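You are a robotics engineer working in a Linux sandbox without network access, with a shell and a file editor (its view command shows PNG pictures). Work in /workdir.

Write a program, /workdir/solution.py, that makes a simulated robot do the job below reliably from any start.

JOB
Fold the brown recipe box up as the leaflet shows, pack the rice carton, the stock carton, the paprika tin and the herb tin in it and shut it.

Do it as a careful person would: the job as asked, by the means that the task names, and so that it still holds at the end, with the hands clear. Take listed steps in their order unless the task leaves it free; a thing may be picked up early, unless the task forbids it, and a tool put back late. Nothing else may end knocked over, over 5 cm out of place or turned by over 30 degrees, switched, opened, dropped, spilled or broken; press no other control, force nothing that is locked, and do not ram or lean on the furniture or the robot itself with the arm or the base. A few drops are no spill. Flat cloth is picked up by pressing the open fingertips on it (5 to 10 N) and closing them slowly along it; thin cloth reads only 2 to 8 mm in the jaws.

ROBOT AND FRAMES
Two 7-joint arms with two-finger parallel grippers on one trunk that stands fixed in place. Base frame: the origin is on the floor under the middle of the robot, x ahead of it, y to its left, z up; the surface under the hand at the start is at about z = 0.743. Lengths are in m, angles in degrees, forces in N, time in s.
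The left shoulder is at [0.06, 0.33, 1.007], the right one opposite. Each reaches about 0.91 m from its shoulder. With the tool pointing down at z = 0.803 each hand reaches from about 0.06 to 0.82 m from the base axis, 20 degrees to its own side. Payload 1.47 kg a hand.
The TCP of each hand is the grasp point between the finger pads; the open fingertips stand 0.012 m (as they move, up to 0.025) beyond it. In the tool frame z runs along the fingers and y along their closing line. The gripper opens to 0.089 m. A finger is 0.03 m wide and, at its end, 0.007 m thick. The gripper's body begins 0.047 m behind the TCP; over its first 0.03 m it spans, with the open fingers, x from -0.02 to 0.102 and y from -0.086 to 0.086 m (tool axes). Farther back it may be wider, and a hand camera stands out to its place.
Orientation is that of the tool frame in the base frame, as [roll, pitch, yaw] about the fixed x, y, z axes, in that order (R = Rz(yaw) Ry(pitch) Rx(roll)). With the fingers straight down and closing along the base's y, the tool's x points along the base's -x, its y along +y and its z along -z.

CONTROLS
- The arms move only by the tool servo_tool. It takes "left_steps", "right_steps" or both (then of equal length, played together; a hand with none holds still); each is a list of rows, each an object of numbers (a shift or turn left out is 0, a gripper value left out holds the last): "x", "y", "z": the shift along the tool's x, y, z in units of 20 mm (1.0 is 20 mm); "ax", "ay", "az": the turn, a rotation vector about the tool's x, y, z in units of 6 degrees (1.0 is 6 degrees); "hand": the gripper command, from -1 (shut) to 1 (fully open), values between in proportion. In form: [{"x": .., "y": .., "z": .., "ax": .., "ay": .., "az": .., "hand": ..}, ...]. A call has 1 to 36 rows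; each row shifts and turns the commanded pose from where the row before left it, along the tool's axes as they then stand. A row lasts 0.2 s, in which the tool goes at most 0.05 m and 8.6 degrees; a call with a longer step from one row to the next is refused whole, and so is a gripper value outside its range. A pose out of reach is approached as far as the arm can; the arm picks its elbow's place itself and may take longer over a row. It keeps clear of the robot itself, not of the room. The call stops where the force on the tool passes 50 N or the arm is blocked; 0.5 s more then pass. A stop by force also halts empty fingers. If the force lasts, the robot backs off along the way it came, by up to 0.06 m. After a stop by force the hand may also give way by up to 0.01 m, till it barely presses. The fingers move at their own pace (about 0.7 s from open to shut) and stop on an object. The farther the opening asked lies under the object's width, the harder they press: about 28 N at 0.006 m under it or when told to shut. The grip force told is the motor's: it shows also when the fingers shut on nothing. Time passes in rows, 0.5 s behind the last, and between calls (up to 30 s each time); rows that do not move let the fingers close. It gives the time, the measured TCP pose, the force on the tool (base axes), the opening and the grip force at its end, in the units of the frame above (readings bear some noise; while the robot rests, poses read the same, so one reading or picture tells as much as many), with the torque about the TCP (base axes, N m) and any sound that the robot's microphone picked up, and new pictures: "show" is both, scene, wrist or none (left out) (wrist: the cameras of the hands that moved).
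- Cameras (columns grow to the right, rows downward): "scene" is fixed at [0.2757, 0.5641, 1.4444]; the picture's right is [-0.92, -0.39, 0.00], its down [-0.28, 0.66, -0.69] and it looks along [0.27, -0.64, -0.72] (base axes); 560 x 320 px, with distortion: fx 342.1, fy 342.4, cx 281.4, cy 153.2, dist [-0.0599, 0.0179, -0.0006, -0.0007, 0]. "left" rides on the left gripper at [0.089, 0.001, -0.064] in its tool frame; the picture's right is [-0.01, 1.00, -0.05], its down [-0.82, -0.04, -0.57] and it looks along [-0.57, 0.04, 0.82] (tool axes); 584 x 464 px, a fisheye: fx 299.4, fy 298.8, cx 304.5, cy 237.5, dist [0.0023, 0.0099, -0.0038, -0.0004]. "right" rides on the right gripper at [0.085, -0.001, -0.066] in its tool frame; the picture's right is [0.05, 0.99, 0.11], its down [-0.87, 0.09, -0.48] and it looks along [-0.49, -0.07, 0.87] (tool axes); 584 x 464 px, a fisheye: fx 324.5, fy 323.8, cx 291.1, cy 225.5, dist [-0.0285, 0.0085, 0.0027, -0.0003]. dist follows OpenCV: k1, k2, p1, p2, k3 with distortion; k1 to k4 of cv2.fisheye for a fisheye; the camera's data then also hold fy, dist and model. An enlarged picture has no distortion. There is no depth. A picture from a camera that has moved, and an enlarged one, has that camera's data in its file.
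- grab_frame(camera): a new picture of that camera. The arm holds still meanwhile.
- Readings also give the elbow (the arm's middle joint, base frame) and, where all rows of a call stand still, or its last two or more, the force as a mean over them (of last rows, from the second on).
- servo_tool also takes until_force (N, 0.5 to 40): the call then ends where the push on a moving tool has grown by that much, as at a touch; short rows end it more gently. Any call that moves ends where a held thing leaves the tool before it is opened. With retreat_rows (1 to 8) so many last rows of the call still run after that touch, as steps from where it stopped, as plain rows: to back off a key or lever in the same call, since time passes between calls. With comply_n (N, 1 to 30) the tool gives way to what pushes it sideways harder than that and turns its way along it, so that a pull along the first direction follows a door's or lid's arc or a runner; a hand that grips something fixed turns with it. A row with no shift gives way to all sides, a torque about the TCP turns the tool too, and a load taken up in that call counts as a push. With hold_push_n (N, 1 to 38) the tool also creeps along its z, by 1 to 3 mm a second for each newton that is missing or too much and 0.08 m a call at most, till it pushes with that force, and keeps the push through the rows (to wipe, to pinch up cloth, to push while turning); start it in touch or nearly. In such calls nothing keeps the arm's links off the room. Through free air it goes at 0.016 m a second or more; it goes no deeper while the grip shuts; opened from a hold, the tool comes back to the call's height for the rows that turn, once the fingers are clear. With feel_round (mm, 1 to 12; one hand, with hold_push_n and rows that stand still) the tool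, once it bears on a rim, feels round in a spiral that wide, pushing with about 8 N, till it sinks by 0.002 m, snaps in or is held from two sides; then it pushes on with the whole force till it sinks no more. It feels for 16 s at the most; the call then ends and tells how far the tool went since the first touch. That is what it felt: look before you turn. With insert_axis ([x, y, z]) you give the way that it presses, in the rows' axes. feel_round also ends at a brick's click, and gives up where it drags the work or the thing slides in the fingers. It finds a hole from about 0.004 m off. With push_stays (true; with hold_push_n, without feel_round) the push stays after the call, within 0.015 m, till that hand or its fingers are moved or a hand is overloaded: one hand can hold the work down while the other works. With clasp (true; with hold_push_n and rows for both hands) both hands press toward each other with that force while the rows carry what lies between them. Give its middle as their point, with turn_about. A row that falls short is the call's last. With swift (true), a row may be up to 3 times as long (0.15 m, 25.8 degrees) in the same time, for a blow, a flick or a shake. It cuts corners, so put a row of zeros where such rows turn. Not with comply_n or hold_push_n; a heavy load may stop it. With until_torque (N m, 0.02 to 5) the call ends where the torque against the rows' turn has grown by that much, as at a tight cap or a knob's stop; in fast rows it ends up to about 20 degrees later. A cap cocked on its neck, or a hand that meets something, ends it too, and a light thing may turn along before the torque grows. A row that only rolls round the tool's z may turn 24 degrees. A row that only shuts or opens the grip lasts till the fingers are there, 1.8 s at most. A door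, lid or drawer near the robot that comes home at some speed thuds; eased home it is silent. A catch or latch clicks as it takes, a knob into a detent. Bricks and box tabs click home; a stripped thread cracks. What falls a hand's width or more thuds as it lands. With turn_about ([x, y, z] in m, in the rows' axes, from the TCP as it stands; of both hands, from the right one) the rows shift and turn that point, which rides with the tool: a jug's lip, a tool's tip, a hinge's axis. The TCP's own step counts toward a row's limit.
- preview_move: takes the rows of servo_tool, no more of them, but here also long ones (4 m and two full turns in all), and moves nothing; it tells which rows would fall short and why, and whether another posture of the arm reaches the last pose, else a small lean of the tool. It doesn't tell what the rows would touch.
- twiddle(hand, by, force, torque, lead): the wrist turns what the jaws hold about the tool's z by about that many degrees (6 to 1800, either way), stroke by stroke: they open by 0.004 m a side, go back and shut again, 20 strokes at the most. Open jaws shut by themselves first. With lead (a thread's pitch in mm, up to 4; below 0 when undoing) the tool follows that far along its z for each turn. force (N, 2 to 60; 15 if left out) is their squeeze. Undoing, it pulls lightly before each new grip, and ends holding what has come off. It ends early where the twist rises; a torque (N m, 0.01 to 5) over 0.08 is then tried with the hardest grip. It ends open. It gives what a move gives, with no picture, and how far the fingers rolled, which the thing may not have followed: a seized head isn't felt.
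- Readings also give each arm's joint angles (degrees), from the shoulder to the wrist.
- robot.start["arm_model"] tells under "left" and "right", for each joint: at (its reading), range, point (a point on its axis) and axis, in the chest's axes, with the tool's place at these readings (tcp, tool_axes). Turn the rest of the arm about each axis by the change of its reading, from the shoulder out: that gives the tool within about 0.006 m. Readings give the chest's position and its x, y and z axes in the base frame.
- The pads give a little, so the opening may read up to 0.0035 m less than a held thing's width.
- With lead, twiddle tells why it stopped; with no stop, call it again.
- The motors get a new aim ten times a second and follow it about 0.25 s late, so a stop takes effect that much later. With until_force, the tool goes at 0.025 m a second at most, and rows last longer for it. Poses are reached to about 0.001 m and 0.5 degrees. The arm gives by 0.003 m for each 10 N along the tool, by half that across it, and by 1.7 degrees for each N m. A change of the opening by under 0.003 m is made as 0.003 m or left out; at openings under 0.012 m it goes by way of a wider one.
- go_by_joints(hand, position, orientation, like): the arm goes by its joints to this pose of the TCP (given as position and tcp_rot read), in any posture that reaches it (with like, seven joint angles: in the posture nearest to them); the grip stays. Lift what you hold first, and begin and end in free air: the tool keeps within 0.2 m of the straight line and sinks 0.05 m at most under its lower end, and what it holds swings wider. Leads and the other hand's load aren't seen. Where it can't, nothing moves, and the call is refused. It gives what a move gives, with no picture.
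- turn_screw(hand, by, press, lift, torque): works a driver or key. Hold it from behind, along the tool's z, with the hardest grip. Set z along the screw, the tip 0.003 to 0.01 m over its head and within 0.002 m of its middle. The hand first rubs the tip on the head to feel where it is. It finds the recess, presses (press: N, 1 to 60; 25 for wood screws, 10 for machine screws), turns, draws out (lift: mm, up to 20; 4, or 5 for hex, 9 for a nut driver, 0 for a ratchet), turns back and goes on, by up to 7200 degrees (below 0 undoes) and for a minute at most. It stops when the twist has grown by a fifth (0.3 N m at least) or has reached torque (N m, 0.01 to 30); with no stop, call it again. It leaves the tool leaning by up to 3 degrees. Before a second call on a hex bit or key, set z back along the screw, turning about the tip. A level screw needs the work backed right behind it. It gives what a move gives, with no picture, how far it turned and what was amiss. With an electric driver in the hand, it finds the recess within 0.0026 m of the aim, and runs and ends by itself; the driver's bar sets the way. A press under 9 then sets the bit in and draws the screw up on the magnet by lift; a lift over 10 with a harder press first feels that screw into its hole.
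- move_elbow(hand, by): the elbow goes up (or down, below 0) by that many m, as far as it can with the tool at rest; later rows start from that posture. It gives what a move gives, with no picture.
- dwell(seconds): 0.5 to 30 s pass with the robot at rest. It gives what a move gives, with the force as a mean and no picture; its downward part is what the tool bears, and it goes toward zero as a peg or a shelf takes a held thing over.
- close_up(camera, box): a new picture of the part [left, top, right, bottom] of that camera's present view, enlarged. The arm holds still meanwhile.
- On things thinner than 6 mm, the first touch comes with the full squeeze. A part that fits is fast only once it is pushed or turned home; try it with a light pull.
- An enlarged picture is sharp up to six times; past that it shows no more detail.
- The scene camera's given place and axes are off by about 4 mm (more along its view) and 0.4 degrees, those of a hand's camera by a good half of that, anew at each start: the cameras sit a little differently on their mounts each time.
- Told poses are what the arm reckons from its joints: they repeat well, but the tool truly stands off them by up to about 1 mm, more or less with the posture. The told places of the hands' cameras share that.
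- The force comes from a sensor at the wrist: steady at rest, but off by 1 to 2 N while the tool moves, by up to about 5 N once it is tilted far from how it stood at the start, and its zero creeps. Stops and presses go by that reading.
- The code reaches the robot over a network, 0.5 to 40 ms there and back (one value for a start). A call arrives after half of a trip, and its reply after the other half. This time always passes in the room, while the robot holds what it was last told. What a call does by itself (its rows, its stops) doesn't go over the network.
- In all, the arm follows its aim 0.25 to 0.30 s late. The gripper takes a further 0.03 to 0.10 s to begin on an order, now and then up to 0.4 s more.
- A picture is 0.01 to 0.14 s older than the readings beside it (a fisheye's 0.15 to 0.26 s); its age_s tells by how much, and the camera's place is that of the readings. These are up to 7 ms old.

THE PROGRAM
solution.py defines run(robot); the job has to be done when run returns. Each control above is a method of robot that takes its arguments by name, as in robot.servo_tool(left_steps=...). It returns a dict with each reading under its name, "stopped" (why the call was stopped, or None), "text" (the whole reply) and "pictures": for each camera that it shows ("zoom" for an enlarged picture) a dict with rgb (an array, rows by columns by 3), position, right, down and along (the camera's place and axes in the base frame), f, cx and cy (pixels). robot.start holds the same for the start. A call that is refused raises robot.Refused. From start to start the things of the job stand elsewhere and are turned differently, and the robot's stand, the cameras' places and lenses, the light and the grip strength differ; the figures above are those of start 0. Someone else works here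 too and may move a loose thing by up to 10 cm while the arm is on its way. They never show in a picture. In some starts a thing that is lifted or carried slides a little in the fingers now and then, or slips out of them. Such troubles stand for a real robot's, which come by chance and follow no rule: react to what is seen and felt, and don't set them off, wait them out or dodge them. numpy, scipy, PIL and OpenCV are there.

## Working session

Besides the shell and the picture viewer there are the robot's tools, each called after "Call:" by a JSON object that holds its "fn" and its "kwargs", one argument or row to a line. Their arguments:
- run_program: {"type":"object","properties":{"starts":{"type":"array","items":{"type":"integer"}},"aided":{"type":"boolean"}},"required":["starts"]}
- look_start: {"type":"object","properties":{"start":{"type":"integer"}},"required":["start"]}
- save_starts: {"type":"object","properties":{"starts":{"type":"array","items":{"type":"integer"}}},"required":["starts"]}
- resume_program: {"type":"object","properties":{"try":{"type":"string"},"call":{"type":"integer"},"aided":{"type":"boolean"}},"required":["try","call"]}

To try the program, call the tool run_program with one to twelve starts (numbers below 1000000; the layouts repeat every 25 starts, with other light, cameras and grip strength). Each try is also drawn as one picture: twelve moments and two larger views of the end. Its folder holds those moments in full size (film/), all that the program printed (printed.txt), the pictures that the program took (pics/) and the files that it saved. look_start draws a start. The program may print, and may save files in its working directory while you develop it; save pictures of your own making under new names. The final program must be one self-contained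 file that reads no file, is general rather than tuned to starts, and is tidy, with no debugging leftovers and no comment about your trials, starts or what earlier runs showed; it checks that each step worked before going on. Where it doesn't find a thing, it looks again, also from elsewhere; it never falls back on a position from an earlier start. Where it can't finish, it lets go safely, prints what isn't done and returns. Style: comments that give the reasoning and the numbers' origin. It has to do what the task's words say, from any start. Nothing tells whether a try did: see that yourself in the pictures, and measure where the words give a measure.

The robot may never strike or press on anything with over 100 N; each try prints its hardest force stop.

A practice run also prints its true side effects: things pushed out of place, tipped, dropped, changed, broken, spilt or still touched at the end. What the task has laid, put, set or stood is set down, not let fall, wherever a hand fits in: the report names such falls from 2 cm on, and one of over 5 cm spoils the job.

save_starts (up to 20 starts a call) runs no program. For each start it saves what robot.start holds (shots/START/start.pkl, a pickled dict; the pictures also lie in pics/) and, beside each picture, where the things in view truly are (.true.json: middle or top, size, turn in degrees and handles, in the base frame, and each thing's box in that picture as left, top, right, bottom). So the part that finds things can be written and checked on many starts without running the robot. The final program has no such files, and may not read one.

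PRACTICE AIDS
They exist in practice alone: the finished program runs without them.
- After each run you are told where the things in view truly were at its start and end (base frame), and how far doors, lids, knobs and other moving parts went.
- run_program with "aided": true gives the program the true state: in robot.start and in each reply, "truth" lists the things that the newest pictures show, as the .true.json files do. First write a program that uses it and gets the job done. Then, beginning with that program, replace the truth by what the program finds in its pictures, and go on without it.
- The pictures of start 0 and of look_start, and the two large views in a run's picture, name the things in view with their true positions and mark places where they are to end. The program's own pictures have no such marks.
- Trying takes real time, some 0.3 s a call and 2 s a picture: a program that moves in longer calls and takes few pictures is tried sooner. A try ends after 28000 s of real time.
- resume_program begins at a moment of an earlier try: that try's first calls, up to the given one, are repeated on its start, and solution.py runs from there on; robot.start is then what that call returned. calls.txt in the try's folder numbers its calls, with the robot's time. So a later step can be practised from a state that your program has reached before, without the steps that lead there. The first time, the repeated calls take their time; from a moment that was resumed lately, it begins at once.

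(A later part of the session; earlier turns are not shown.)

View /workdir/runs/087_start316/film.png

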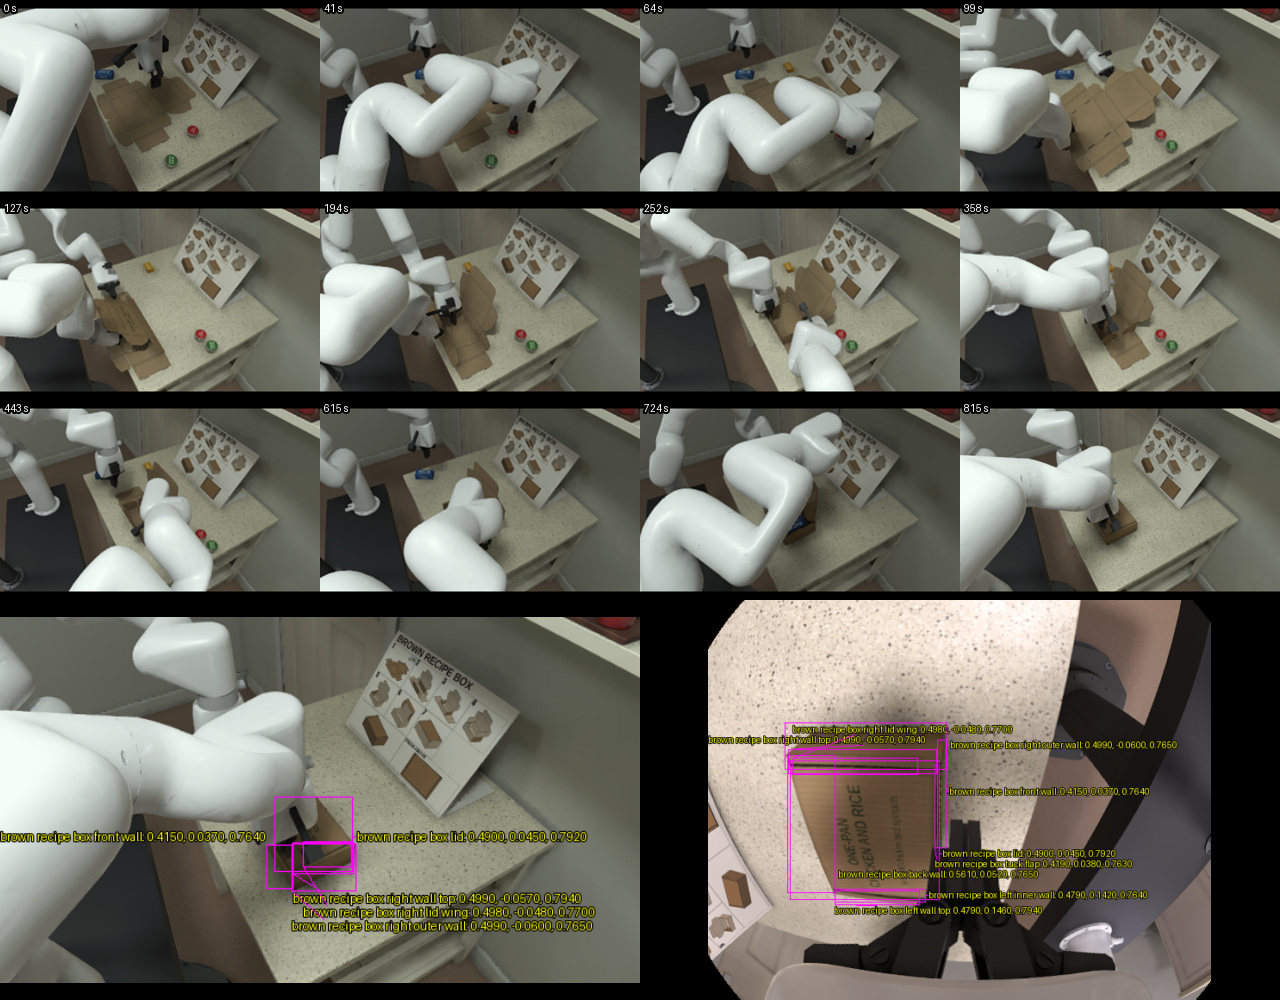

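Call:
{"fn": "run_program", "kwargs": {
  "starts": [318,319,320,321,322,323,324,325,326,327,328,329]
}}

```text
start 318: the program ran to its end; ended at 811 s after 411 calls; force stops 0; side effects: none; picture: runs/088_start318/film.png
truly, at the start (base frame, m): brown recipe box middle [0.549, 0.079, 0.733], turned -86.0 degrees; rice carton middle [0.517, -0.217, 0.747], turned -61.0 degrees; brown recipe box inside top [0.553, 0.08, 0.735], turned -86.0 degrees; stock carton middle [0.479, 0.36, 0.745], turned -88.0 degrees; paprika tin middle [0.706, 0.281, 0.747], turned -65.0 degrees; herb tin middle [0.717, -0.196, 0.747], turned -107.0 degrees; brown recipe box left front ear middle [0.444, 0.212, 0.733], turned to -0.0 degrees (shut 90.0, open 0.0); brown recipe box left wall top middle [0.537, 0.253, 0.733], turned to 0.0 degrees (shut 90.0, open 0.0); brown recipe box left inner wall middle [0.535, 0.286, 0.733], turned to 0.0 degrees (shut 90.0, open 0.0); brown recipe box left outer wall middle [0.539, 0.221, 0.733], turned to 0.0 degrees (shut 90.0, open 0.0); brown recipe box left back ear middle [0.636, 0.224, 0.733], turned to 0.0 degrees (shut 90.0, open 0.0); brown recipe box front wall middle [0.452, 0.073, 0.733], turned to 0.0 degrees (shut 90.0, open 0.0); brown recipe box right front ear middle [0.462, -0.065, 0.733], turned to -0.0 degrees (shut 90.0, open 0.0); brown recipe box back wall middle [0.646, 0.086, 0.733], turned to -0.0 degrees (shut 90.0, open 0.0); brown recipe box right inner wall middle [0.562, -0.127, 0.733], turned to 0.0 degrees (shut 90.0, open 0.0); brown recipe box right wall top middle [0.56, -0.094, 0.733], turned to 0.0 degrees (shut 90.0, open 0.0)
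truly, at the end (base frame, m): brown recipe box left wall top middle [0.472, 0.144, 0.792], turned to 92.7 degrees (shut 90.0, open 0.0); brown recipe box right wall top middle [0.504, -0.07, 0.792], turned to 92.0 degrees (shut 90.0, open 0.0); brown recipe box left lid wing middle [0.474, 0.136, 0.768], turned to 91.2 degrees (shut 90.0, open 0.0); brown recipe box right lid wing middle [0.503, -0.061, 0.768], turned to 91.6 degrees (shut 90.0, open 0.0); brown recipe box left outer wall middle [0.471, 0.148, 0.763], turned to 89.5 degrees (shut 90.0, open 0.0); brown recipe box left inner wall middle [0.472, 0.141, 0.763], turned to 86.6 degrees (shut 90.0, open 0.0); brown recipe box right outer wall middle [0.504, -0.074, 0.763], turned to 89.5 degrees (shut 90.0, open 0.0); brown recipe box right inner wall middle [0.503, -0.066, 0.763], turned to 87.3 degrees (shut 90.0, open 0.0); brown recipe box front wall middle [0.42, 0.027, 0.763], turned to 89.2 degrees (shut 90.0, open 0.0); brown recipe box tuck flap middle [0.424, 0.027, 0.762], turned to 88.0 degrees (shut 90.0, open 0.0); brown recipe box lid middle [0.489, 0.037, 0.79], turned to 91.5 degrees (shut 90.0, open 0.0); brown recipe box back wall middle [0.555, 0.047, 0.763], turned to 90.5 degrees (shut 90.0, open 0.0)
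truly, parts that move: brown recipe box left front ear turns from 90 (shut) to 0 (open) degrees: -0 at the start, -0 to 166.3 on the way, 89.6 at the end; brown recipe box left wall top turns from 90 (shut) to 0 (open) degrees: 0 at the start, 0 to 98.6 on the way, 92.7 at the end; brown recipe box left inner wall turns from 90 (shut) to 0 (open) degrees: 0 at the start, 0 to 108.8 on the way, 86.6 at the end; brown recipe box left outer wall turns from 90 (shut) to 0 (open) degrees: 0 at the start, 0 to 90.5 on the way, 89.5 at the end; brown recipe box left back ear turns from 90 (shut) to 0 (open) degrees: 0 at the start, -0.2 to 147.1 on the way, 89.6 at the end; brown recipe box front wall turns from 90 (shut) to 0 (open) degrees: 0 at the start, -4.3 to 125.5 on the way, 89.2 at the end; brown recipe box right front ear turns from 90 (shut) to 0 (open) degrees: -0 at the start, -0 to 166.3 on the way, 89.6 at the end; brown recipe box back wall turns from 90 (shut) to 0 (open) degrees: -0 at the start, -0.7 to 133.2 on the way, 90.5 at the end
The box is folded, packed and shut.

start 319: the program ran to its end; ended at 842 s after 435 calls; force stops 0; side effects: none; picture: runs/088_start319/film.png
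truly, at the start (base frame, m): brown recipe box middle [0.537, -0.017, 0.747], turned -98.0 degrees; rice carton middle [0.594, 0.266, 0.761], turned -103.0 degrees; brown recipe box inside top [0.541, -0.017, 0.748], turned -98.0 degrees; stock carton middle [0.676, -0.252, 0.759], turned 14.0 degrees; paprika tin middle [0.739, 0.218, 0.76], turned -77.0 degrees; herb tin middle [0.468, -0.339, 0.76], turned -78.0 degrees; brown recipe box left front ear middle [0.457, 0.121, 0.747], turned to -0.0 degrees (shut 90.0, open 0.0); brown recipe box left outer wall middle [0.556, 0.114, 0.747], turned to 0.0 degrees (shut 90.0, open 0.0); brown recipe box left wall top middle [0.561, 0.15, 0.747], turned to 0.0 degrees (shut 90.0, open 0.0); brown recipe box left inner wall middle [0.567, 0.186, 0.747], turned to 0.0 degrees (shut 90.0, open 0.0); brown recipe box front wall middle [0.437, -0.002, 0.747], turned to 0.0 degrees (shut 90.0, open 0.0); brown recipe box right front ear middle [0.42, -0.126, 0.747], turned to -0.0 degrees (shut 90.0, open 0.0); brown recipe box right wall top middle [0.512, -0.184, 0.747], turned to 0.0 degrees (shut 90.0, open 0.0); brown recipe box right inner wall middle [0.506, -0.22, 0.747], turned to 0.0 degrees (shut 90.0, open 0.0); brown recipe box right outer wall middle [0.517, -0.147, 0.747], turned to 0.0 degrees (shut 90.0, open 0.0); brown recipe box left back ear middle [0.653, 0.092, 0.747], turned to 0.0 degrees (shut 90.0, open 0.0)
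truly, at the end (base frame, m): brown recipe box left wall top middle [0.515, 0.074, 0.814], turned to 93.5 degrees (shut 90.0, open 0.0); brown recipe box right wall top middle [0.506, -0.116, 0.814], turned to 91.9 degrees (shut 90.0, open 0.0); brown recipe box left lid wing middle [0.515, 0.064, 0.786], turned to 94.6 degrees (shut 90.0, open 0.0); brown recipe box right lid wing middle [0.506, -0.106, 0.786], turned to 95.0 degrees (shut 90.0, open 0.0); brown recipe box left outer wall middle [0.516, 0.077, 0.781], turned to 89.6 degrees (shut 90.0, open 0.0); brown recipe box right outer wall middle [0.505, -0.119, 0.781], turned to 89.6 degrees (shut 90.0, open 0.0); brown recipe box left inner wall middle [0.515, 0.07, 0.781], turned to 85.9 degrees (shut 90.0, open 0.0); brown recipe box right inner wall middle [0.506, -0.112, 0.781], turned to 87.5 degrees (shut 90.0, open 0.0); brown recipe box lid middle [0.511, -0.021, 0.812], turned to 91.5 degrees (shut 90.0, open 0.0); brown recipe box front wall middle [0.443, -0.018, 0.78], turned to 89.5 degrees (shut 90.0, open 0.0); brown recipe box tuck flap middle [0.447, -0.018, 0.779], turned to 88.1 degrees (shut 90.0, open 0.0); brown recipe box back wall middle [0.577, -0.025, 0.781], turned to 90.5 degrees (shut 90.0, open 0.0)
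truly, parts that move: brown recipe box left front ear turns from 90 (shut) to 0 (open) degrees: -0 at the start, -0 to 164.7 on the way, 89.6 at the end; brown recipe box left outer wall turns from 90 (shut) to 0 (open) degrees: 0 at the start, 0 to 90.4 on the way, 89.6 at the end; brown recipe box left wall top turns from 90 (shut) to 0 (open) degrees: 0 at the start, 0 to 99.7 on the way, 93.5 at the end; brown recipe box left inner wall turns from 90 (shut) to 0 (open) degrees: 0 at the start, 0 to 109.4 on the way, 85.9 at the end; brown recipe box front wall turns from 90 (shut) to 0 (open) degrees: 0 at the start, -4.7 to 127 on the way, 89.5 at the end; brown recipe box right front ear turns from 90 (shut) to 0 (open) degrees: -0 at the start, -0 to 165.2 on the way, 89.6 at the end; brown recipe box right wall top turns from 90 (shut) to 0 (open) degrees: 0 at the start, 0 to 99.4 on the way, 91.9 at the end; brown recipe box right inner wall turns from 90 (shut) to 0 (open) degrees: 0 at the start, 0 to 109 on the way, 87.5 at the end
The box is folded, packed and shut.

start 320: the program ran to its end; ended at 855 s after 432 calls; force stops 0; side effects: none; picture: runs/088_start320/film.png
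truly, at the start (base frame, m): brown recipe box middle [0.544, 0.076, 0.735], turned -116.0 degrees; rice carton middle [0.546, 0.364, 0.748], turned -93.0 degrees; brown recipe box inside top [0.548, 0.074, 0.737], turned -116.0 degrees; stock carton middle [0.543, -0.259, 0.747], turned -106.0 degrees; paprika tin middle [0.704, 0.325, 0.748], turned -89.0 degrees; herb tin middle [0.725, -0.21, 0.748], turned -55.0 degrees; brown recipe box right inner wall middle [0.454, -0.111, 0.735], turned to 0.0 degrees (shut 90.0, open 0.0); brown recipe box right wall top middle [0.469, -0.08, 0.735], turned to 0.0 degrees (shut 90.0, open 0.0); brown recipe box right outer wall middle [0.484, -0.048, 0.735], turned to 0.0 degrees (shut 90.0, open 0.0); brown recipe box left front ear middle [0.516, 0.236, 0.735], turned to -0.0 degrees (shut 90.0, open 0.0); brown recipe box right back ear middle [0.572, -0.084, 0.735], turned to 0.0 degrees (shut 90.0, open 0.0); brown recipe box front wall middle [0.458, 0.118, 0.735], turned to 0.0 degrees (shut 90.0, open 0.0); brown recipe box left outer wall middle [0.604, 0.2, 0.735], turned to 0.0 degrees (shut 90.0, open 0.0); brown recipe box right front ear middle [0.402, -0.001, 0.735], turned to -0.0 degrees (shut 90.0, open 0.0); brown recipe box left wall top middle [0.619, 0.232, 0.735], turned to 0.0 degrees (shut 90.0, open 0.0); brown recipe box right lid wing middle [0.665, -0.114, 0.735], turned to 0.0 degrees (shut 90.0, open 0.0)
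truly, at the end (base frame, m): brown recipe box left wall top middle [0.482, 0.153, 0.798], turned to 93.6 degrees (shut 90.0, open 0.0); brown recipe box right wall top middle [0.495, -0.053, 0.798], turned to 93.3 degrees (shut 90.0, open 0.0); brown recipe box left lid wing middle [0.483, 0.145, 0.773], turned to 88.7 degrees (shut 90.0, open 0.0); brown recipe box left outer wall middle [0.482, 0.156, 0.767], turned to 89.6 degrees (shut 90.0, open 0.0); brown recipe box left inner wall middle [0.483, 0.149, 0.767], turned to 86.1 degrees (shut 90.0, open 0.0); brown recipe box right lid wing middle [0.495, -0.044, 0.773], turned to 92.2 degrees (shut 90.0, open 0.0); brown recipe box right outer wall middle [0.496, -0.056, 0.767], turned to 89.6 degrees (shut 90.0, open 0.0); brown recipe box right inner wall middle [0.495, -0.049, 0.767], turned to 86.1 degrees (shut 90.0, open 0.0); brown recipe box lid middle [0.49, 0.05, 0.796], turned to 91.4 degrees (shut 90.0, open 0.0); brown recipe box front wall middle [0.425, 0.046, 0.767], turned to 89.4 degrees (shut 90.0, open 0.0); brown recipe box tuck flap middle [0.428, 0.046, 0.766], turned to 88.2 degrees (shut 90.0, open 0.0); brown recipe box back wall middle [0.553, 0.054, 0.767], turned to 90.6 degrees (shut 90.0, open 0.0)
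truly, parts that move: brown recipe box right inner wall turns from 90 (shut) to 0 (open) degrees: 0 at the start, 0 to 108.7 on the way, 86.1 at the end; brown recipe box right wall top turns from 90 (shut) to 0 (open) degrees: 0 at the start, 0 to 98.6 on the way, 93.3 at the end; brown recipe box right outer wall turns from 90 (shut) to 0 (open) degrees: 0 at the start, 0 to 90.4 on the way, 89.6 at the end; brown recipe box left front ear turns from 90 (shut) to 0 (open) degrees: -0 at the start, -0 to 166.7 on the way, 89.6 at the end; brown recipe box right back ear turns from 90 (shut) to 0 (open) degrees: 0 at the start, 0 to 144.6 on the way, 89.6 at the end; brown recipe box front wall turns from 90 (shut) to 0 (open) degrees: 0 at the start, -4.2 to 128.7 on the way, 89.4 at the end; brown recipe box left outer wall turns from 90 (shut) to 0 (open) degrees: 0 at the start, 0 to 90.4 on the way, 89.6 at the end; brown recipe box right front ear turns from 90 (shut) to 0 (open) degrees: -0 at the start, -0 to 167 on the way, 89.6 at the end
The box is folded, packed and shut.

start 321: the program ran to its end; ended at 868 s after 451 calls; force stops 0; side effects: none; picture: runs/088_start321/film.png
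truly, at the start (base frame, m): brown recipe box middle [0.581, -0.066, 0.742], turned 43.0 degrees; rice carton middle [0.513, 0.318, 0.756], turned -69.0 degrees; brown recipe box inside top [0.578, -0.062, 0.744], turned 43.0 degrees; stock carton middle [0.528, -0.298, 0.754], turned -74.0 degrees; paprika tin middle [0.724, -0.253, 0.756], turned -69.0 degrees; herb tin middle [0.746, 0.292, 0.756], turned -127.0 degrees; brown recipe box left front ear middle [0.552, -0.231, 0.742], turned to -0.0 degrees (shut 90.0, open 0.0); brown recipe box left inner wall middle [0.435, -0.202, 0.742], turned to 0.0 degrees (shut 90.0, open 0.0); brown recipe box left wall top middle [0.458, -0.18, 0.742], turned to 0.0 degrees (shut 90.0, open 0.0); brown recipe box left outer wall middle [0.482, -0.158, 0.742], turned to 0.0 degrees (shut 90.0, open 0.0); brown recipe box front wall middle [0.651, -0.14, 0.742], turned to 0.0 degrees (shut 90.0, open 0.0); brown recipe box left back ear middle [0.415, -0.084, 0.742], turned to 0.0 degrees (shut 90.0, open 0.0); brown recipe box tuck flap middle [0.378, 0.153, 0.742], turned to 0.0 degrees (shut 90.0, open 0.0); brown recipe box right lid wing middle [0.527, 0.162, 0.742], turned to 0.0 degrees (shut 90.0, open 0.0); brown recipe box lid middle [0.444, 0.082, 0.742], turned to 0.0 degrees (shut 90.0, open 0.0); brown recipe box back wall middle [0.512, 0.009, 0.742], turned to -0.0 degrees (shut 90.0, open 0.0)
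truly, at the end (base frame, m): brown recipe box left wall top middle [0.491, 0.124, 0.801], turned to 93.7 degrees (shut 90.0, open 0.0); brown recipe box right wall top middle [0.497, -0.08, 0.801], turned to 92.4 degrees (shut 90.0, open 0.0); brown recipe box left lid wing middle [0.491, 0.114, 0.777], turned to 95.2 degrees (shut 90.0, open 0.0); brown recipe box right lid wing middle [0.497, -0.071, 0.777], turned to 93.5 degrees (shut 90.0, open 0.0); brown recipe box left outer wall middle [0.491, 0.127, 0.772], turned to 89.6 degrees (shut 90.0, open 0.0); brown recipe box left inner wall middle [0.491, 0.12, 0.772], turned to 85.6 degrees (shut 90.0, open 0.0); brown recipe box right outer wall middle [0.497, -0.084, 0.772], turned to 89.5 degrees (shut 90.0, open 0.0); brown recipe box right inner wall middle [0.497, -0.077, 0.772], turned to 86.9 degrees (shut 90.0, open 0.0); brown recipe box front wall middle [0.421, 0.02, 0.772], turned to 89.3 degrees (shut 90.0, open 0.0); brown recipe box tuck flap middle [0.425, 0.02, 0.771], turned to 88.2 degrees (shut 90.0, open 0.0); brown recipe box lid middle [0.495, 0.022, 0.799], turned to 91.3 degrees (shut 90.0, open 0.0); brown recipe box back wall middle [0.566, 0.024, 0.772], turned to 90.6 degrees (shut 90.0, open 0.0)
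truly, parts that move: brown recipe box left front ear turns from 90 (shut) to 0 (open) degrees: -0 at the start, -0 to 165.7 on the way, 89.6 at the end; brown recipe box left inner wall turns from 90 (shut) to 0 (open) degrees: 0 at the start, 0 to 109.3 on the way, 85.6 at the end; brown recipe box left wall top turns from 90 (shut) to 0 (open) degrees: 0 at the start, 0 to 98.4 on the way, 93.7 at the end; brown recipe box left outer wall turns from 90 (shut) to 0 (open) degrees: 0 at the start, -0.1 to 90.4 on the way, 89.6 at the end; brown recipe box front wall turns from 90 (shut) to 0 (open) degrees: 0 at the start, -5.3 to 125 on the way, 89.3 at the end; brown recipe box left back ear turns from 90 (shut) to 0 (open) degrees: 0 at the start, -0.1 to 148.8 on the way, 89.6 at the end; brown recipe box tuck flap turns from 90 (shut) to 0 (open) degrees: 0 at the start, 0 to 103 on the way, 88.2 at the end; brown recipe box right lid wing turns from 90 (shut) to 0 (open) degrees: 0 at the start, 0 to 170.5 on the way, 93.5 at the end
The box is folded, packed and shut.

start 322: the program ran to its end; ended at 822 s after 422 calls; force stops 0; side effects: none; picture: runs/088_start322/film.png
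truly, at the start (base frame, m): brown recipe box middle [0.467, 0.114, 0.734], turned -78.0 degrees; rice carton middle [0.654, -0.221, 0.746], turned 26.0 degrees; brown recipe box inside top [0.471, 0.115, 0.735], turned -78.0 degrees; stock carton middle [0.436, 0.387, 0.746], turned -66.0 degrees; paprika tin middle [0.632, 0.351, 0.747], turned -96.0 degrees; herb tin middle [0.428, -0.238, 0.747], turned -128.0 degrees; brown recipe box right inner wall middle [0.51, -0.082, 0.734], turned to 0.0 degrees (shut 90.0, open 0.0); brown recipe box right wall top middle [0.503, -0.05, 0.734], turned to 0.0 degrees (shut 90.0, open 0.0); brown recipe box right front ear middle [0.402, -0.035, 0.734], turned to -0.0 degrees (shut 90.0, open 0.0); brown recipe box right outer wall middle [0.496, -0.018, 0.734], turned to 0.0 degrees (shut 90.0, open 0.0); brown recipe box left outer wall middle [0.438, 0.246, 0.734], turned to 0.0 degrees (shut 90.0, open 0.0); brown recipe box right back ear middle [0.588, 0.006, 0.734], turned to 0.0 degrees (shut 90.0, open 0.0); brown recipe box left wall top middle [0.431, 0.279, 0.734], turned to 0.0 degrees (shut 90.0, open 0.0); brown recipe box left front ear middle [0.345, 0.223, 0.734], turned to -0.0 degrees (shut 90.0, open 0.0); brown recipe box left inner wall middle [0.424, 0.311, 0.734], turned to 0.0 degrees (shut 90.0, open 0.0); brown recipe box front wall middle [0.373, 0.094, 0.734], turned to 0.0 degrees (shut 90.0, open 0.0)
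truly, at the end (base frame, m): brown recipe box middle [0.482, 0.04, 0.734], turned -87.0 degrees; rice carton middle [0.654, -0.221, 0.746], turned 26.0 degrees; brown recipe box inside top [0.486, 0.04, 0.735], turned -87.0 degrees; stock carton middle [0.483, 0.1, 0.749], turned 93.0 degrees; paprika tin middle [0.494, 0.25, 0.747], turned 174.0 degrees; herb tin middle [0.552, -0.27, 0.747], turned -127.0 degrees; brown recipe box tuck flap middle [0.553, 0.044, 0.95], turned to -0.4 degrees (shut 90.0, open 0.0); brown recipe box left lid wing middle [0.546, 0.16, 0.86], turned to -1.8 degrees (shut 90.0, open 0.0); brown recipe box right lid wing middle [0.557, -0.072, 0.86], turned to 0.0 degrees (shut 90.0, open 0.0); brown recipe box left wall top middle [0.476, 0.142, 0.793], turned to 93.4 degrees (shut 90.0, open 0.0); brown recipe box right wall top middle [0.487, -0.062, 0.793], turned to 91.8 degrees (shut 90.0, open 0.0); brown recipe box lid middle [0.551, 0.044, 0.858], turned to -0.8 degrees (shut 90.0, open 0.0); brown recipe box left outer wall middle [0.476, 0.146, 0.764], turned to 89.5 degrees (shut 90.0, open 0.0); brown recipe box right outer wall middle [0.487, -0.065, 0.764], turned to 89.5 degrees (shut 90.0, open 0.0); brown recipe box left inner wall middle [0.477, 0.139, 0.763], turned to 85.9 degrees (shut 90.0, open 0.0); brown recipe box right inner wall middle [0.487, -0.058, 0.764], turned to 87.5 degrees (shut 90.0, open 0.0)
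truly, parts that move: brown recipe box right inner wall turns from 90 (shut) to 0 (open) degrees: 0 at the start, 0 to 106.8 on the way, 87.5 at the end; brown recipe box right wall top turns from 90 (shut) to 0 (open) degrees: 0 at the start, 0 to 98.6 on the way, 91.8 at the end; brown recipe box right front ear turns from 90 (shut) to 0 (open) degrees: -0 at the start, -0 to 167 on the way, 89.6 at the end; brown recipe box right outer wall turns from 90 (shut) to 0 (open) degrees: 0 at the start, 0 to 90.4 on the way, 89.5 at the end; brown recipe box left outer wall turns from 90 (shut) to 0 (open) degrees: 0 at the start, 0 to 90.5 on the way, 89.5 at the end; brown recipe box right back ear turns from 90 (shut) to 0 (open) degrees: 0 at the start, -0.1 to 142.7 on the way, 89.6 at the end; brown recipe box left wall top turns from 90 (shut) to 0 (open) degrees: 0 at the start, 0 to 98.4 on the way, 93.4 at the end; brown recipe box left front ear turns from 90 (shut) to 0 (open) degrees: -0 at the start, -0 to 166.4 on the way, 89.6 at the end
Stopped: the paprika tin could not be packed. Not done: packing the paprika tin, packing the herb tin, packing the rice carton, making room for the lid's flaps, folding the lid's right wing, folding the lid's left wing, shutting the lid.

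start 323: the program ran to its end; ended at 858 s after 419 calls; force stops 0; side effects: none; picture: runs/088_start323/film.png
truly, at the start (base frame, m): brown recipe box middle [0.48, 0.095, 0.738], turned -138.0 degrees; rice carton middle [0.46, 0.315, 0.752], turned -75.0 degrees; brown recipe box inside top [0.482, 0.092, 0.74], turned -138.0 degrees; stock carton middle [0.477, -0.278, 0.75], turned -89.0 degrees; paprika tin middle [0.671, 0.326, 0.752], turned -90.0 degrees; herb tin middle [0.688, -0.29, 0.752], turned -49.0 degrees; brown recipe box right lid wing middle [0.528, -0.128, 0.738], turned to 0.0 degrees (shut 90.0, open 0.0); brown recipe box front wall middle [0.413, 0.169, 0.738], turned to 0.0 degrees (shut 90.0, open 0.0); brown recipe box tuck flap middle [0.674, -0.12, 0.738], turned to -0.0 degrees (shut 90.0, open 0.0); brown recipe box left front ear middle [0.509, 0.253, 0.738], turned to -0.0 degrees (shut 90.0, open 0.0); brown recipe box lid middle [0.612, -0.05, 0.738], turned to 0.0 degrees (shut 90.0, open 0.0); brown recipe box right front ear middle [0.32, 0.082, 0.738], turned to -0.0 degrees (shut 90.0, open 0.0); brown recipe box right back ear middle [0.451, -0.062, 0.738], turned to 0.0 degrees (shut 90.0, open 0.0); brown recipe box left outer wall middle [0.579, 0.185, 0.738], turned to 0.0 degrees (shut 90.0, open 0.0); brown recipe box left wall top middle [0.606, 0.21, 0.738], turned to 0.0 degrees (shut 90.0, open 0.0); brown recipe box right outer wall middle [0.38, 0.006, 0.738], turned to 0.0 degrees (shut 90.0, open 0.0)
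truly, at the end (base frame, m): brown recipe box right wall top middle [0.495, -0.07, 0.804], turned to 91.8 degrees (shut 90.0, open 0.0); brown recipe box left wall top middle [0.494, 0.126, 0.804], turned to 93.7 degrees (shut 90.0, open 0.0); brown recipe box right lid wing middle [0.495, -0.059, 0.777], turned to 95.7 degrees (shut 90.0, open 0.0); brown recipe box left lid wing middle [0.494, 0.115, 0.777], turned to 96.5 degrees (shut 90.0, open 0.0); brown recipe box right outer wall middle [0.495, -0.073, 0.771], turned to 89.6 degrees (shut 90.0, open 0.0); brown recipe box right inner wall middle [0.495, -0.066, 0.771], turned to 87.6 degrees (shut 90.0, open 0.0); brown recipe box left outer wall middle [0.494, 0.129, 0.771], turned to 89.6 degrees (shut 90.0, open 0.0); brown recipe box left inner wall middle [0.494, 0.122, 0.771], turned to 85.7 degrees (shut 90.0, open 0.0); brown recipe box lid middle [0.495, 0.028, 0.802], turned to 91.4 degrees (shut 90.0, open 0.0); brown recipe box front wall middle [0.428, 0.027, 0.771], turned to 89.5 degrees (shut 90.0, open 0.0); brown recipe box back wall middle [0.56, 0.028, 0.771], turned to 90.7 degrees (shut 90.0, open 0.0)
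truly, parts that move: brown recipe box right lid wing turns from 90 (shut) to 0 (open) degrees: 0 at the start, -1.8 to 171 on the way, 95.7 at the end; brown recipe box front wall turns from 90 (shut) to 0 (open) degrees: 0 at the start, -5.1 to 128.4 on the way, 89.5 at the end; brown recipe box tuck flap turns from 90 (shut) to 0 (open) degrees: -0 at the start, -0 to 104.5 on the way, 88.2 at the end; brown recipe box left front ear turns from 90 (shut) to 0 (open) degrees: -0 at the start, -0 to 163.3 on the way, 89.6 at the end; brown recipe box lid turns from 90 (shut) to 0 (open) degrees: 0 at the start, -2.3 to 91.4 on the way, 91.4 at the end; brown recipe box right front ear turns from 90 (shut) to 0 (open) degrees: -0 at the start, -0 to 164.6 on the way, 89.6 at the end; brown recipe box right back ear turns from 90 (shut) to 0 (open) degrees: 0 at the start, 0 to 144.4 on the way, 89.6 at the end; brown recipe box left outer wall turns from 90 (shut) to 0 (open) degrees: 0 at the start, 0 to 90.4 on the way, 89.6 at the end
The box is folded, packed and shut.

start 324: the program ran to its end; ended at 824 s after 418 calls; force stops 0; side effects: none; picture: runs/088_start324/film.png
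truly, at the start (base frame, m): brown recipe box middle [0.54, -0.01, 0.74], turned -92.0 degrees; rice carton middle [0.478, 0.331, 0.754], turned -102.0 degrees; brown recipe box inside top [0.544, -0.01, 0.742], turned -92.0 degrees; stock carton middle [0.523, -0.268, 0.751], turned -84.0 degrees; paprika tin middle [0.677, 0.293, 0.753], turned -62.0 degrees; herb tin middle [0.773, -0.233, 0.753], turned -84.0 degrees; brown recipe box left front ear middle [0.445, 0.125, 0.74], turned to -0.0 degrees (shut 90.0, open 0.0); brown recipe box left inner wall middle [0.546, 0.196, 0.74], turned to 0.0 degrees (shut 90.0, open 0.0); brown recipe box left wall top middle [0.545, 0.161, 0.74], turned to 0.0 degrees (shut 90.0, open 0.0); brown recipe box left outer wall middle [0.544, 0.126, 0.74], turned to 0.0 degrees (shut 90.0, open 0.0); brown recipe box front wall middle [0.44, -0.006, 0.74], turned to 0.0 degrees (shut 90.0, open 0.0); brown recipe box right front ear middle [0.437, -0.138, 0.74], turned to -0.0 degrees (shut 90.0, open 0.0); brown recipe box left back ear middle [0.643, 0.119, 0.74], turned to 0.0 degrees (shut 90.0, open 0.0); brown recipe box right outer wall middle [0.536, -0.146, 0.74], turned to 0.0 degrees (shut 90.0, open 0.0); brown recipe box right wall top middle [0.534, -0.181, 0.74], turned to 0.0 degrees (shut 90.0, open 0.0); brown recipe box right inner wall middle [0.533, -0.215, 0.74], turned to 0.0 degrees (shut 90.0, open 0.0)
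truly, at the end (base frame, m): brown recipe box left wall top middle [0.487, 0.113, 0.803], turned to 93.7 degrees (shut 90.0, open 0.0); brown recipe box right wall top middle [0.506, -0.088, 0.803], turned to 92.1 degrees (shut 90.0, open 0.0); brown recipe box left lid wing middle [0.488, 0.103, 0.778], turned to 95.0 degrees (shut 90.0, open 0.0); brown recipe box right lid wing middle [0.505, -0.077, 0.778], turned to 95.6 degrees (shut 90.0, open 0.0); brown recipe box left outer wall middle [0.487, 0.117, 0.772], turned to 89.6 degrees (shut 90.0, open 0.0); brown recipe box left inner wall middle [0.488, 0.109, 0.772], turned to 85.7 degrees (shut 90.0, open 0.0); brown recipe box right outer wall middle [0.507, -0.091, 0.772], turned to 89.6 degrees (shut 90.0, open 0.0); brown recipe box right inner wall middle [0.506, -0.084, 0.772], turned to 87.2 degrees (shut 90.0, open 0.0); brown recipe box front wall middle [0.428, 0.006, 0.772], turned to 89.3 degrees (shut 90.0, open 0.0); brown recipe box lid middle [0.498, 0.013, 0.801], turned to 91.3 degrees (shut 90.0, open 0.0); brown recipe box tuck flap middle [0.432, 0.006, 0.771], turned to 88.2 degrees (shut 90.0, open 0.0); brown recipe box back wall middle [0.565, 0.019, 0.772], turned to 90.7 degrees (shut 90.0, open 0.0)
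truly, parts that move: brown recipe box left front ear turns from 90 (shut) to 0 (open) degrees: -0 at the start, -0 to 163.5 on the way, 89.6 at the end; brown recipe box left inner wall turns from 90 (shut) to 0 (open) degrees: 0 at the start, 0 to 109.3 on the way, 85.7 at the end; brown recipe box left wall top turns from 90 (shut) to 0 (open) degrees: 0 at the start, 0 to 98.3 on the way, 93.7 at the end; brown recipe box left outer wall turns from 90 (shut) to 0 (open) degrees: 0 at the start, -0.1 to 90.4 on the way, 89.6 at the end; brown recipe box front wall turns from 90 (shut) to 0 (open) degrees: 0 at the start, -4.8 to 127.9 on the way, 89.3 at the end; brown recipe box right front ear turns from 90 (shut) to 0 (open) degrees: -0 at the start, -0 to 162.2 on the way, 89.6 at the end; brown recipe box left back ear turns from 90 (shut) to 0 (open) degrees: 0 at the start, -0.1 to 147.9 on the way, 89.6 at the end; brown recipe box right outer wall turns from 90 (shut) to 0 (open) degrees: 0 at the start, 0 to 90.4 on the way, 89.6 at the end
The box is folded, packed and shut.

start 325: the program ran to its end; ended at 933 s after 481 calls; force stops 0; side effects: none; picture: runs/088_start325/film.png
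truly, at the start (base frame, m): brown recipe box middle [0.5, -0.021, 0.745], turned -118.0 degrees; rice carton middle [0.494, 0.267, 0.759], turned -88.0 degrees; brown recipe box inside top [0.504, -0.023, 0.746], turned -118.0 degrees; stock carton middle [0.667, 0.204, 0.756], turned 137.0 degrees; paprika tin middle [0.413, -0.347, 0.759], turned -99.0 degrees; herb tin middle [0.656, -0.356, 0.759], turned -96.0 degrees; brown recipe box right back ear middle [0.524, -0.182, 0.745], turned to 0.0 degrees (shut 90.0, open 0.0); brown recipe box right inner wall middle [0.405, -0.204, 0.745], turned to 0.0 degrees (shut 90.0, open 0.0); brown recipe box right wall top middle [0.421, -0.174, 0.745], turned to 0.0 degrees (shut 90.0, open 0.0); brown recipe box right lid wing middle [0.618, -0.216, 0.745], turned to 0.0 degrees (shut 90.0, open 0.0); brown recipe box left front ear middle [0.477, 0.14, 0.745], turned to -0.0 degrees (shut 90.0, open 0.0); brown recipe box right outer wall middle [0.437, -0.143, 0.745], turned to 0.0 degrees (shut 90.0, open 0.0); brown recipe box front wall middle [0.415, 0.024, 0.745], turned to 0.0 degrees (shut 90.0, open 0.0); brown recipe box left outer wall middle [0.564, 0.1, 0.745], turned to 0.0 degrees (shut 90.0, open 0.0); brown recipe box left wall top middle [0.58, 0.131, 0.745], turned to 0.0 degrees (shut 90.0, open 0.0); brown recipe box left inner wall middle [0.596, 0.162, 0.745], turned to 0.0 degrees (shut 90.0, open 0.0)
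truly, at the end (base frame, m): brown recipe box right wall top middle [0.482, -0.149, 0.808], turned to 92.0 degrees (shut 90.0, open 0.0); brown recipe box left wall top middle [0.494, 0.056, 0.807], turned to 93.2 degrees (shut 90.0, open 0.0); brown recipe box right lid wing middle [0.483, -0.139, 0.782], turned to 94.7 degrees (shut 90.0, open 0.0); brown recipe box left lid wing middle [0.493, 0.046, 0.782], turned to 94.8 degrees (shut 90.0, open 0.0); brown recipe box right outer wall middle [0.482, -0.152, 0.776], turned to 89.6 degrees (shut 90.0, open 0.0); brown recipe box right inner wall middle [0.482, -0.145, 0.776], turned to 87.3 degrees (shut 90.0, open 0.0); brown recipe box left outer wall middle [0.494, 0.059, 0.776], turned to 89.6 degrees (shut 90.0, open 0.0); brown recipe box left inner wall middle [0.493, 0.052, 0.776], turned to 86.1 degrees (shut 90.0, open 0.0); brown recipe box lid middle [0.489, -0.047, 0.805], turned to 91.5 degrees (shut 90.0, open 0.0); brown recipe box front wall middle [0.422, -0.043, 0.776], turned to 89.5 degrees (shut 90.0, open 0.0); brown recipe box tuck flap middle [0.425, -0.043, 0.775], turned to 88.1 degrees (shut 90.0, open 0.0); brown recipe box back wall middle [0.553, -0.05, 0.776], turned to 90.6 degrees (shut 90.0, open 0.0)
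truly, parts that move: brown recipe box right back ear turns from 90 (shut) to 0 (open) degrees: 0 at the start, -0.1 to 145.2 on the way, 89.6 at the end; brown recipe box right inner wall turns from 90 (shut) to 0 (open) degrees: 0 at the start, 0 to 106.6 on the way, 87.3 at the end; brown recipe box right wall top turns from 90 (shut) to 0 (open) degrees: 0 at the start, 0 to 99.1 on the way, 92 at the end; brown recipe box right lid wing turns from 90 (shut) to 0 (open) degrees: 0 at the start, -1.9 to 169 on the way, 94.7 at the end; brown recipe box left front ear turns from 90 (shut) to 0 (open) degrees: -0 at the start, -0 to 166.7 on the way, 89.6 at the end; brown recipe box right outer wall turns from 90 (shut) to 0 (open) degrees: 0 at the start, 0 to 90.4 on the way, 89.6 at the end; brown recipe box front wall turns from 90 (shut) to 0 (open) degrees: 0 at the start, -4.4 to 127.9 on the way, 89.5 at the end; brown recipe box left outer wall turns from 90 (shut) to 0 (open) degrees: 0 at the start, 0 to 90.4 on the way, 89.6 at the end
The box is folded, packed and shut.

start 326: the program ran to its end; ended at 869 s after 459 calls; force stops 0; side effects: none; picture: runs/088_start326/film.png
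truly, at the start (base frame, m): brown recipe box middle [0.49, 0.045, 0.736], turned -77.0 degrees; rice carton middle [0.471, -0.263, 0.751], turned -81.0 degrees; brown recipe box inside top [0.495, 0.046, 0.738], turned -77.0 degrees; stock carton middle [0.515, 0.347, 0.747], turned -89.0 degrees; paprika tin middle [0.616, -0.232, 0.749], turned -88.0 degrees; herb tin middle [0.69, 0.31, 0.749], turned -93.0 degrees; brown recipe box left inner wall middle [0.444, 0.251, 0.736], turned to 0.0 degrees (shut 90.0, open 0.0); brown recipe box left wall top middle [0.452, 0.217, 0.736], turned to 0.0 degrees (shut 90.0, open 0.0); brown recipe box left outer wall middle [0.46, 0.182, 0.736], turned to 0.0 degrees (shut 90.0, open 0.0); brown recipe box left back ear middle [0.561, 0.202, 0.736], turned to 0.0 degrees (shut 90.0, open 0.0); brown recipe box left front ear middle [0.359, 0.157, 0.736], turned to -0.0 degrees (shut 90.0, open 0.0); brown recipe box right front ear middle [0.42, -0.111, 0.736], turned to -0.0 degrees (shut 90.0, open 0.0); brown recipe box right wall top middle [0.529, -0.126, 0.736], turned to 0.0 degrees (shut 90.0, open 0.0); brown recipe box right inner wall middle [0.537, -0.16, 0.736], turned to 0.0 degrees (shut 90.0, open 0.0); brown recipe box right outer wall middle [0.521, -0.092, 0.736], turned to 0.0 degrees (shut 90.0, open 0.0); brown recipe box left lid wing middle [0.668, 0.209, 0.736], turned to 0.0 degrees (shut 90.0, open 0.0)
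truly, at the end (base frame, m): brown recipe box right wall top middle [0.482, -0.07, 0.8], turned to 91.5 degrees (shut 90.0, open 0.0); brown recipe box left wall top middle [0.495, 0.14, 0.8], turned to 92.8 degrees (shut 90.0, open 0.0); brown recipe box right lid wing middle [0.483, -0.06, 0.774], turned to 94.5 degrees (shut 90.0, open 0.0); brown recipe box left lid wing middle [0.495, 0.13, 0.774], turned to 94.8 degrees (shut 90.0, open 0.0); brown recipe box left outer wall middle [0.495, 0.144, 0.769], turned to 89.6 degrees (shut 90.0, open 0.0); brown recipe box right outer wall middle [0.482, -0.073, 0.769], turned to 89.6 degrees (shut 90.0, open 0.0); brown recipe box right inner wall middle [0.483, -0.066, 0.769], turned to 87.8 degrees (shut 90.0, open 0.0); brown recipe box left inner wall middle [0.495, 0.136, 0.768], turned to 86.6 degrees (shut 90.0, open 0.0); brown recipe box lid middle [0.49, 0.035, 0.798], turned to 91.5 degrees (shut 90.0, open 0.0); brown recipe box front wall middle [0.416, 0.04, 0.768], turned to 89.3 degrees (shut 90.0, open 0.0); brown recipe box tuck flap middle [0.419, 0.04, 0.767], turned to 88.0 degrees (shut 90.0, open 0.0); brown recipe box back wall middle [0.561, 0.031, 0.769], turned to 90.4 degrees (shut 90.0, open 0.0)
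truly, parts that move: brown recipe box left inner wall turns from 90 (shut) to 0 (open) degrees: 0 at the start, 0 to 108.9 on the way, 86.6 at the end; brown recipe box left wall top turns from 90 (shut) to 0 (open) degrees: 0 at the start, 0 to 98.1 on the way, 92.8 at the end; brown recipe box left outer wall turns from 90 (shut) to 0 (open) degrees: 0 at the start, 0 to 90.4 on the way, 89.6 at the end; brown recipe box left back ear turns from 90 (shut) to 0 (open) degrees: 0 at the start, -0.1 to 146.7 on the way, 89.6 at the end; brown recipe box left front ear turns from 90 (shut) to 0 (open) degrees: -0 at the start, -0 to 163.1 on the way, 89.6 at the end; brown recipe box right front ear turns from 90 (shut) to 0 (open) degrees: -0 at the start, -0 to 162.7 on the way, 89.6 at the end; brown recipe box right wall top turns from 90 (shut) to 0 (open) degrees: 0 at the start, 0 to 98.4 on the way, 91.5 at the end; brown recipe box right inner wall turns from 90 (shut) to 0 (open) degrees: 0 at the start, 0 to 108.8 on the way, 87.8 at the end
The box is folded, packed and shut.

start 327: the program ran to its end; ended at 854 s after 441 calls; force stops 0; side effects: none; picture: runs/088_start327/film.png
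truly, at the start (base frame, m): brown recipe box middle [0.507, -0.148, 0.742], turned -81.0 degrees; rice carton middle [0.513, 0.185, 0.756], turned -92.0 degrees; brown recipe box inside top [0.511, -0.147, 0.744], turned -81.0 degrees; stock carton middle [0.427, -0.437, 0.755], turned -93.0 degrees; paprika tin middle [0.669, 0.111, 0.755], turned -97.0 degrees; herb tin middle [0.639, -0.361, 0.755], turned -96.0 degrees; brown recipe box left wall top middle [0.478, 0.03, 0.742], turned to 0.0 degrees (shut 90.0, open 0.0); brown recipe box left inner wall middle [0.472, 0.064, 0.742], turned to 0.0 degrees (shut 90.0, open 0.0); brown recipe box left outer wall middle [0.484, -0.005, 0.742], turned to 0.0 degrees (shut 90.0, open 0.0); brown recipe box right front ear middle [0.432, -0.302, 0.742], turned to -0.0 degrees (shut 90.0, open 0.0); brown recipe box right wall top middle [0.536, -0.326, 0.742], turned to 0.0 degrees (shut 90.0, open 0.0); brown recipe box right outer wall middle [0.531, -0.291, 0.742], turned to 0.0 degrees (shut 90.0, open 0.0); brown recipe box right inner wall middle [0.542, -0.36, 0.742], turned to 0.0 degrees (shut 90.0, open 0.0); brown recipe box left front ear middle [0.387, -0.026, 0.742], turned to -0.0 degrees (shut 90.0, open 0.0); brown recipe box left back ear middle [0.582, 0.006, 0.742], turned to 0.0 degrees (shut 90.0, open 0.0); brown recipe box right back ear middle [0.627, -0.27, 0.742], turned to 0.0 degrees (shut 90.0, open 0.0)
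truly, at the end (base frame, m): brown recipe box right wall top middle [0.477, -0.156, 0.806], turned to 92.3 degrees (shut 90.0, open 0.0); brown recipe box left wall top middle [0.488, 0.063, 0.806], turned to 93.0 degrees (shut 90.0, open 0.0); brown recipe box right lid wing middle [0.477, -0.147, 0.78], turned to 90.7 degrees (shut 90.0, open 0.0); brown recipe box left lid wing middle [0.488, 0.054, 0.78], turned to 91.8 degrees (shut 90.0, open 0.0); brown recipe box right outer wall middle [0.476, -0.159, 0.774], turned to 89.6 degrees (shut 90.0, open 0.0); brown recipe box left outer wall middle [0.488, 0.066, 0.774], turned to 89.6 degrees (shut 90.0, open 0.0); brown recipe box right inner wall middle [0.477, -0.152, 0.774], turned to 87.1 degrees (shut 90.0, open 0.0); brown recipe box left inner wall middle [0.488, 0.059, 0.774], turned to 86.3 degrees (shut 90.0, open 0.0); brown recipe box lid middle [0.483, -0.047, 0.804], turned to 91.5 degrees (shut 90.0, open 0.0); brown recipe box front wall middle [0.414, -0.043, 0.774], turned to 89.3 degrees (shut 90.0, open 0.0); brown recipe box tuck flap middle [0.417, -0.043, 0.773], turned to 88.1 degrees (shut 90.0, open 0.0); brown recipe box back wall middle [0.55, -0.05, 0.774], turned to 90.5 degrees (shut 90.0, open 0.0)
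truly, parts that move: brown recipe box left wall top turns from 90 (shut) to 0 (open) degrees: 0 at the start, 0 to 98.5 on the way, 93 at the end; brown recipe box left inner wall turns from 90 (shut) to 0 (open) degrees: 0 at the start, 0 to 109.2 on the way, 86.3 at the end; brown recipe box left outer wall turns from 90 (shut) to 0 (open) degrees: 0 at the start, 0 to 90.4 on the way, 89.6 at the end; brown recipe box right front ear turns from 90 (shut) to 0 (open) degrees: -0 at the start, -0 to 164.9 on the way, 89.6 at the end; brown recipe box right wall top turns from 90 (shut) to 0 (open) degrees: 0 at the start, 0 to 98.3 on the way, 92.3 at the end; brown recipe box right outer wall turns from 90 (shut) to 0 (open) degrees: 0 at the start, 0 to 90.4 on the way, 89.6 at the end; brown recipe box right inner wall turns from 90 (shut) to 0 (open) degrees: 0 at the start, 0 to 109.7 on the way, 87.1 at the end; brown recipe box left front ear turns from 90 (shut) to 0 (open) degrees: -0 at the start, -0 to 164.6 on the way, 89.6 at the end
The box is folded, packed and shut.

start 328: the program ran to its end; ended at 913 s after 462 calls; force stops 0; side effects: none; picture: runs/088_start328/film.png
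truly, at the start (base frame, m): brown recipe box middle [0.489, 0.027, 0.734], turned -54.0 degrees; rice carton middle [0.384, 0.301, 0.748], turned -91.0 degrees; brown recipe box inside top [0.492, 0.029, 0.735], turned -54.0 degrees; stock carton middle [0.653, -0.203, 0.746], turned 134.0 degrees; paprika tin middle [0.464, -0.292, 0.747], turned -69.0 degrees; herb tin middle [0.677, 0.32, 0.747], turned -85.0 degrees; brown recipe box right front ear middle [0.488, -0.139, 0.734], turned to -0.0 degrees (shut 90.0, open 0.0); brown recipe box front wall middle [0.408, -0.031, 0.734], turned to 0.0 degrees (shut 90.0, open 0.0); brown recipe box right outer wall middle [0.572, -0.087, 0.734], turned to 0.0 degrees (shut 90.0, open 0.0); brown recipe box right wall top middle [0.593, -0.116, 0.734], turned to 0.0 degrees (shut 90.0, open 0.0); brown recipe box right inner wall middle [0.614, -0.145, 0.734], turned to 0.0 degrees (shut 90.0, open 0.0); brown recipe box left wall top middle [0.384, 0.171, 0.734], turned to 0.0 degrees (shut 90.0, open 0.0); brown recipe box left inner wall middle [0.363, 0.2, 0.734], turned to 0.0 degrees (shut 90.0, open 0.0); brown recipe box left outer wall middle [0.406, 0.141, 0.734], turned to 0.0 degrees (shut 90.0, open 0.0); brown recipe box left back ear middle [0.489, 0.193, 0.734], turned to 0.0 degrees (shut 90.0, open 0.0); brown recipe box right back ear middle [0.647, -0.023, 0.734], turned to 0.0 degrees (shut 90.0, open 0.0)
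truly, at the end (base frame, m): brown recipe box left wall top middle [0.481, 0.113, 0.8], turned to 93.0 degrees (shut 90.0, open 0.0); brown recipe box right wall top middle [0.515, -0.093, 0.8], turned to 92.5 degrees (shut 90.0, open 0.0); brown recipe box left lid wing middle [0.483, 0.104, 0.773], turned to 91.7 degrees (shut 90.0, open 0.0); brown recipe box right lid wing middle [0.514, -0.084, 0.773], turned to 92.2 degrees (shut 90.0, open 0.0); brown recipe box left outer wall middle [0.481, 0.116, 0.767], turned to 89.6 degrees (shut 90.0, open 0.0); brown recipe box right outer wall middle [0.516, -0.097, 0.767], turned to 89.6 degrees (shut 90.0, open 0.0); brown recipe box left inner wall middle [0.482, 0.109, 0.767], turned to 86.4 degrees (shut 90.0, open 0.0); brown recipe box right inner wall middle [0.515, -0.09, 0.767], turned to 86.9 degrees (shut 90.0, open 0.0); brown recipe box lid middle [0.499, 0.01, 0.798], turned to 91.5 degrees (shut 90.0, open 0.0); brown recipe box front wall middle [0.432, -0.001, 0.767], turned to 89.3 degrees (shut 90.0, open 0.0); brown recipe box tuck flap middle [0.436, -0.001, 0.766], turned to 88.1 degrees (shut 90.0, open 0.0); brown recipe box back wall middle [0.563, 0.02, 0.767], turned to 90.6 degrees (shut 90.0, open 0.0)
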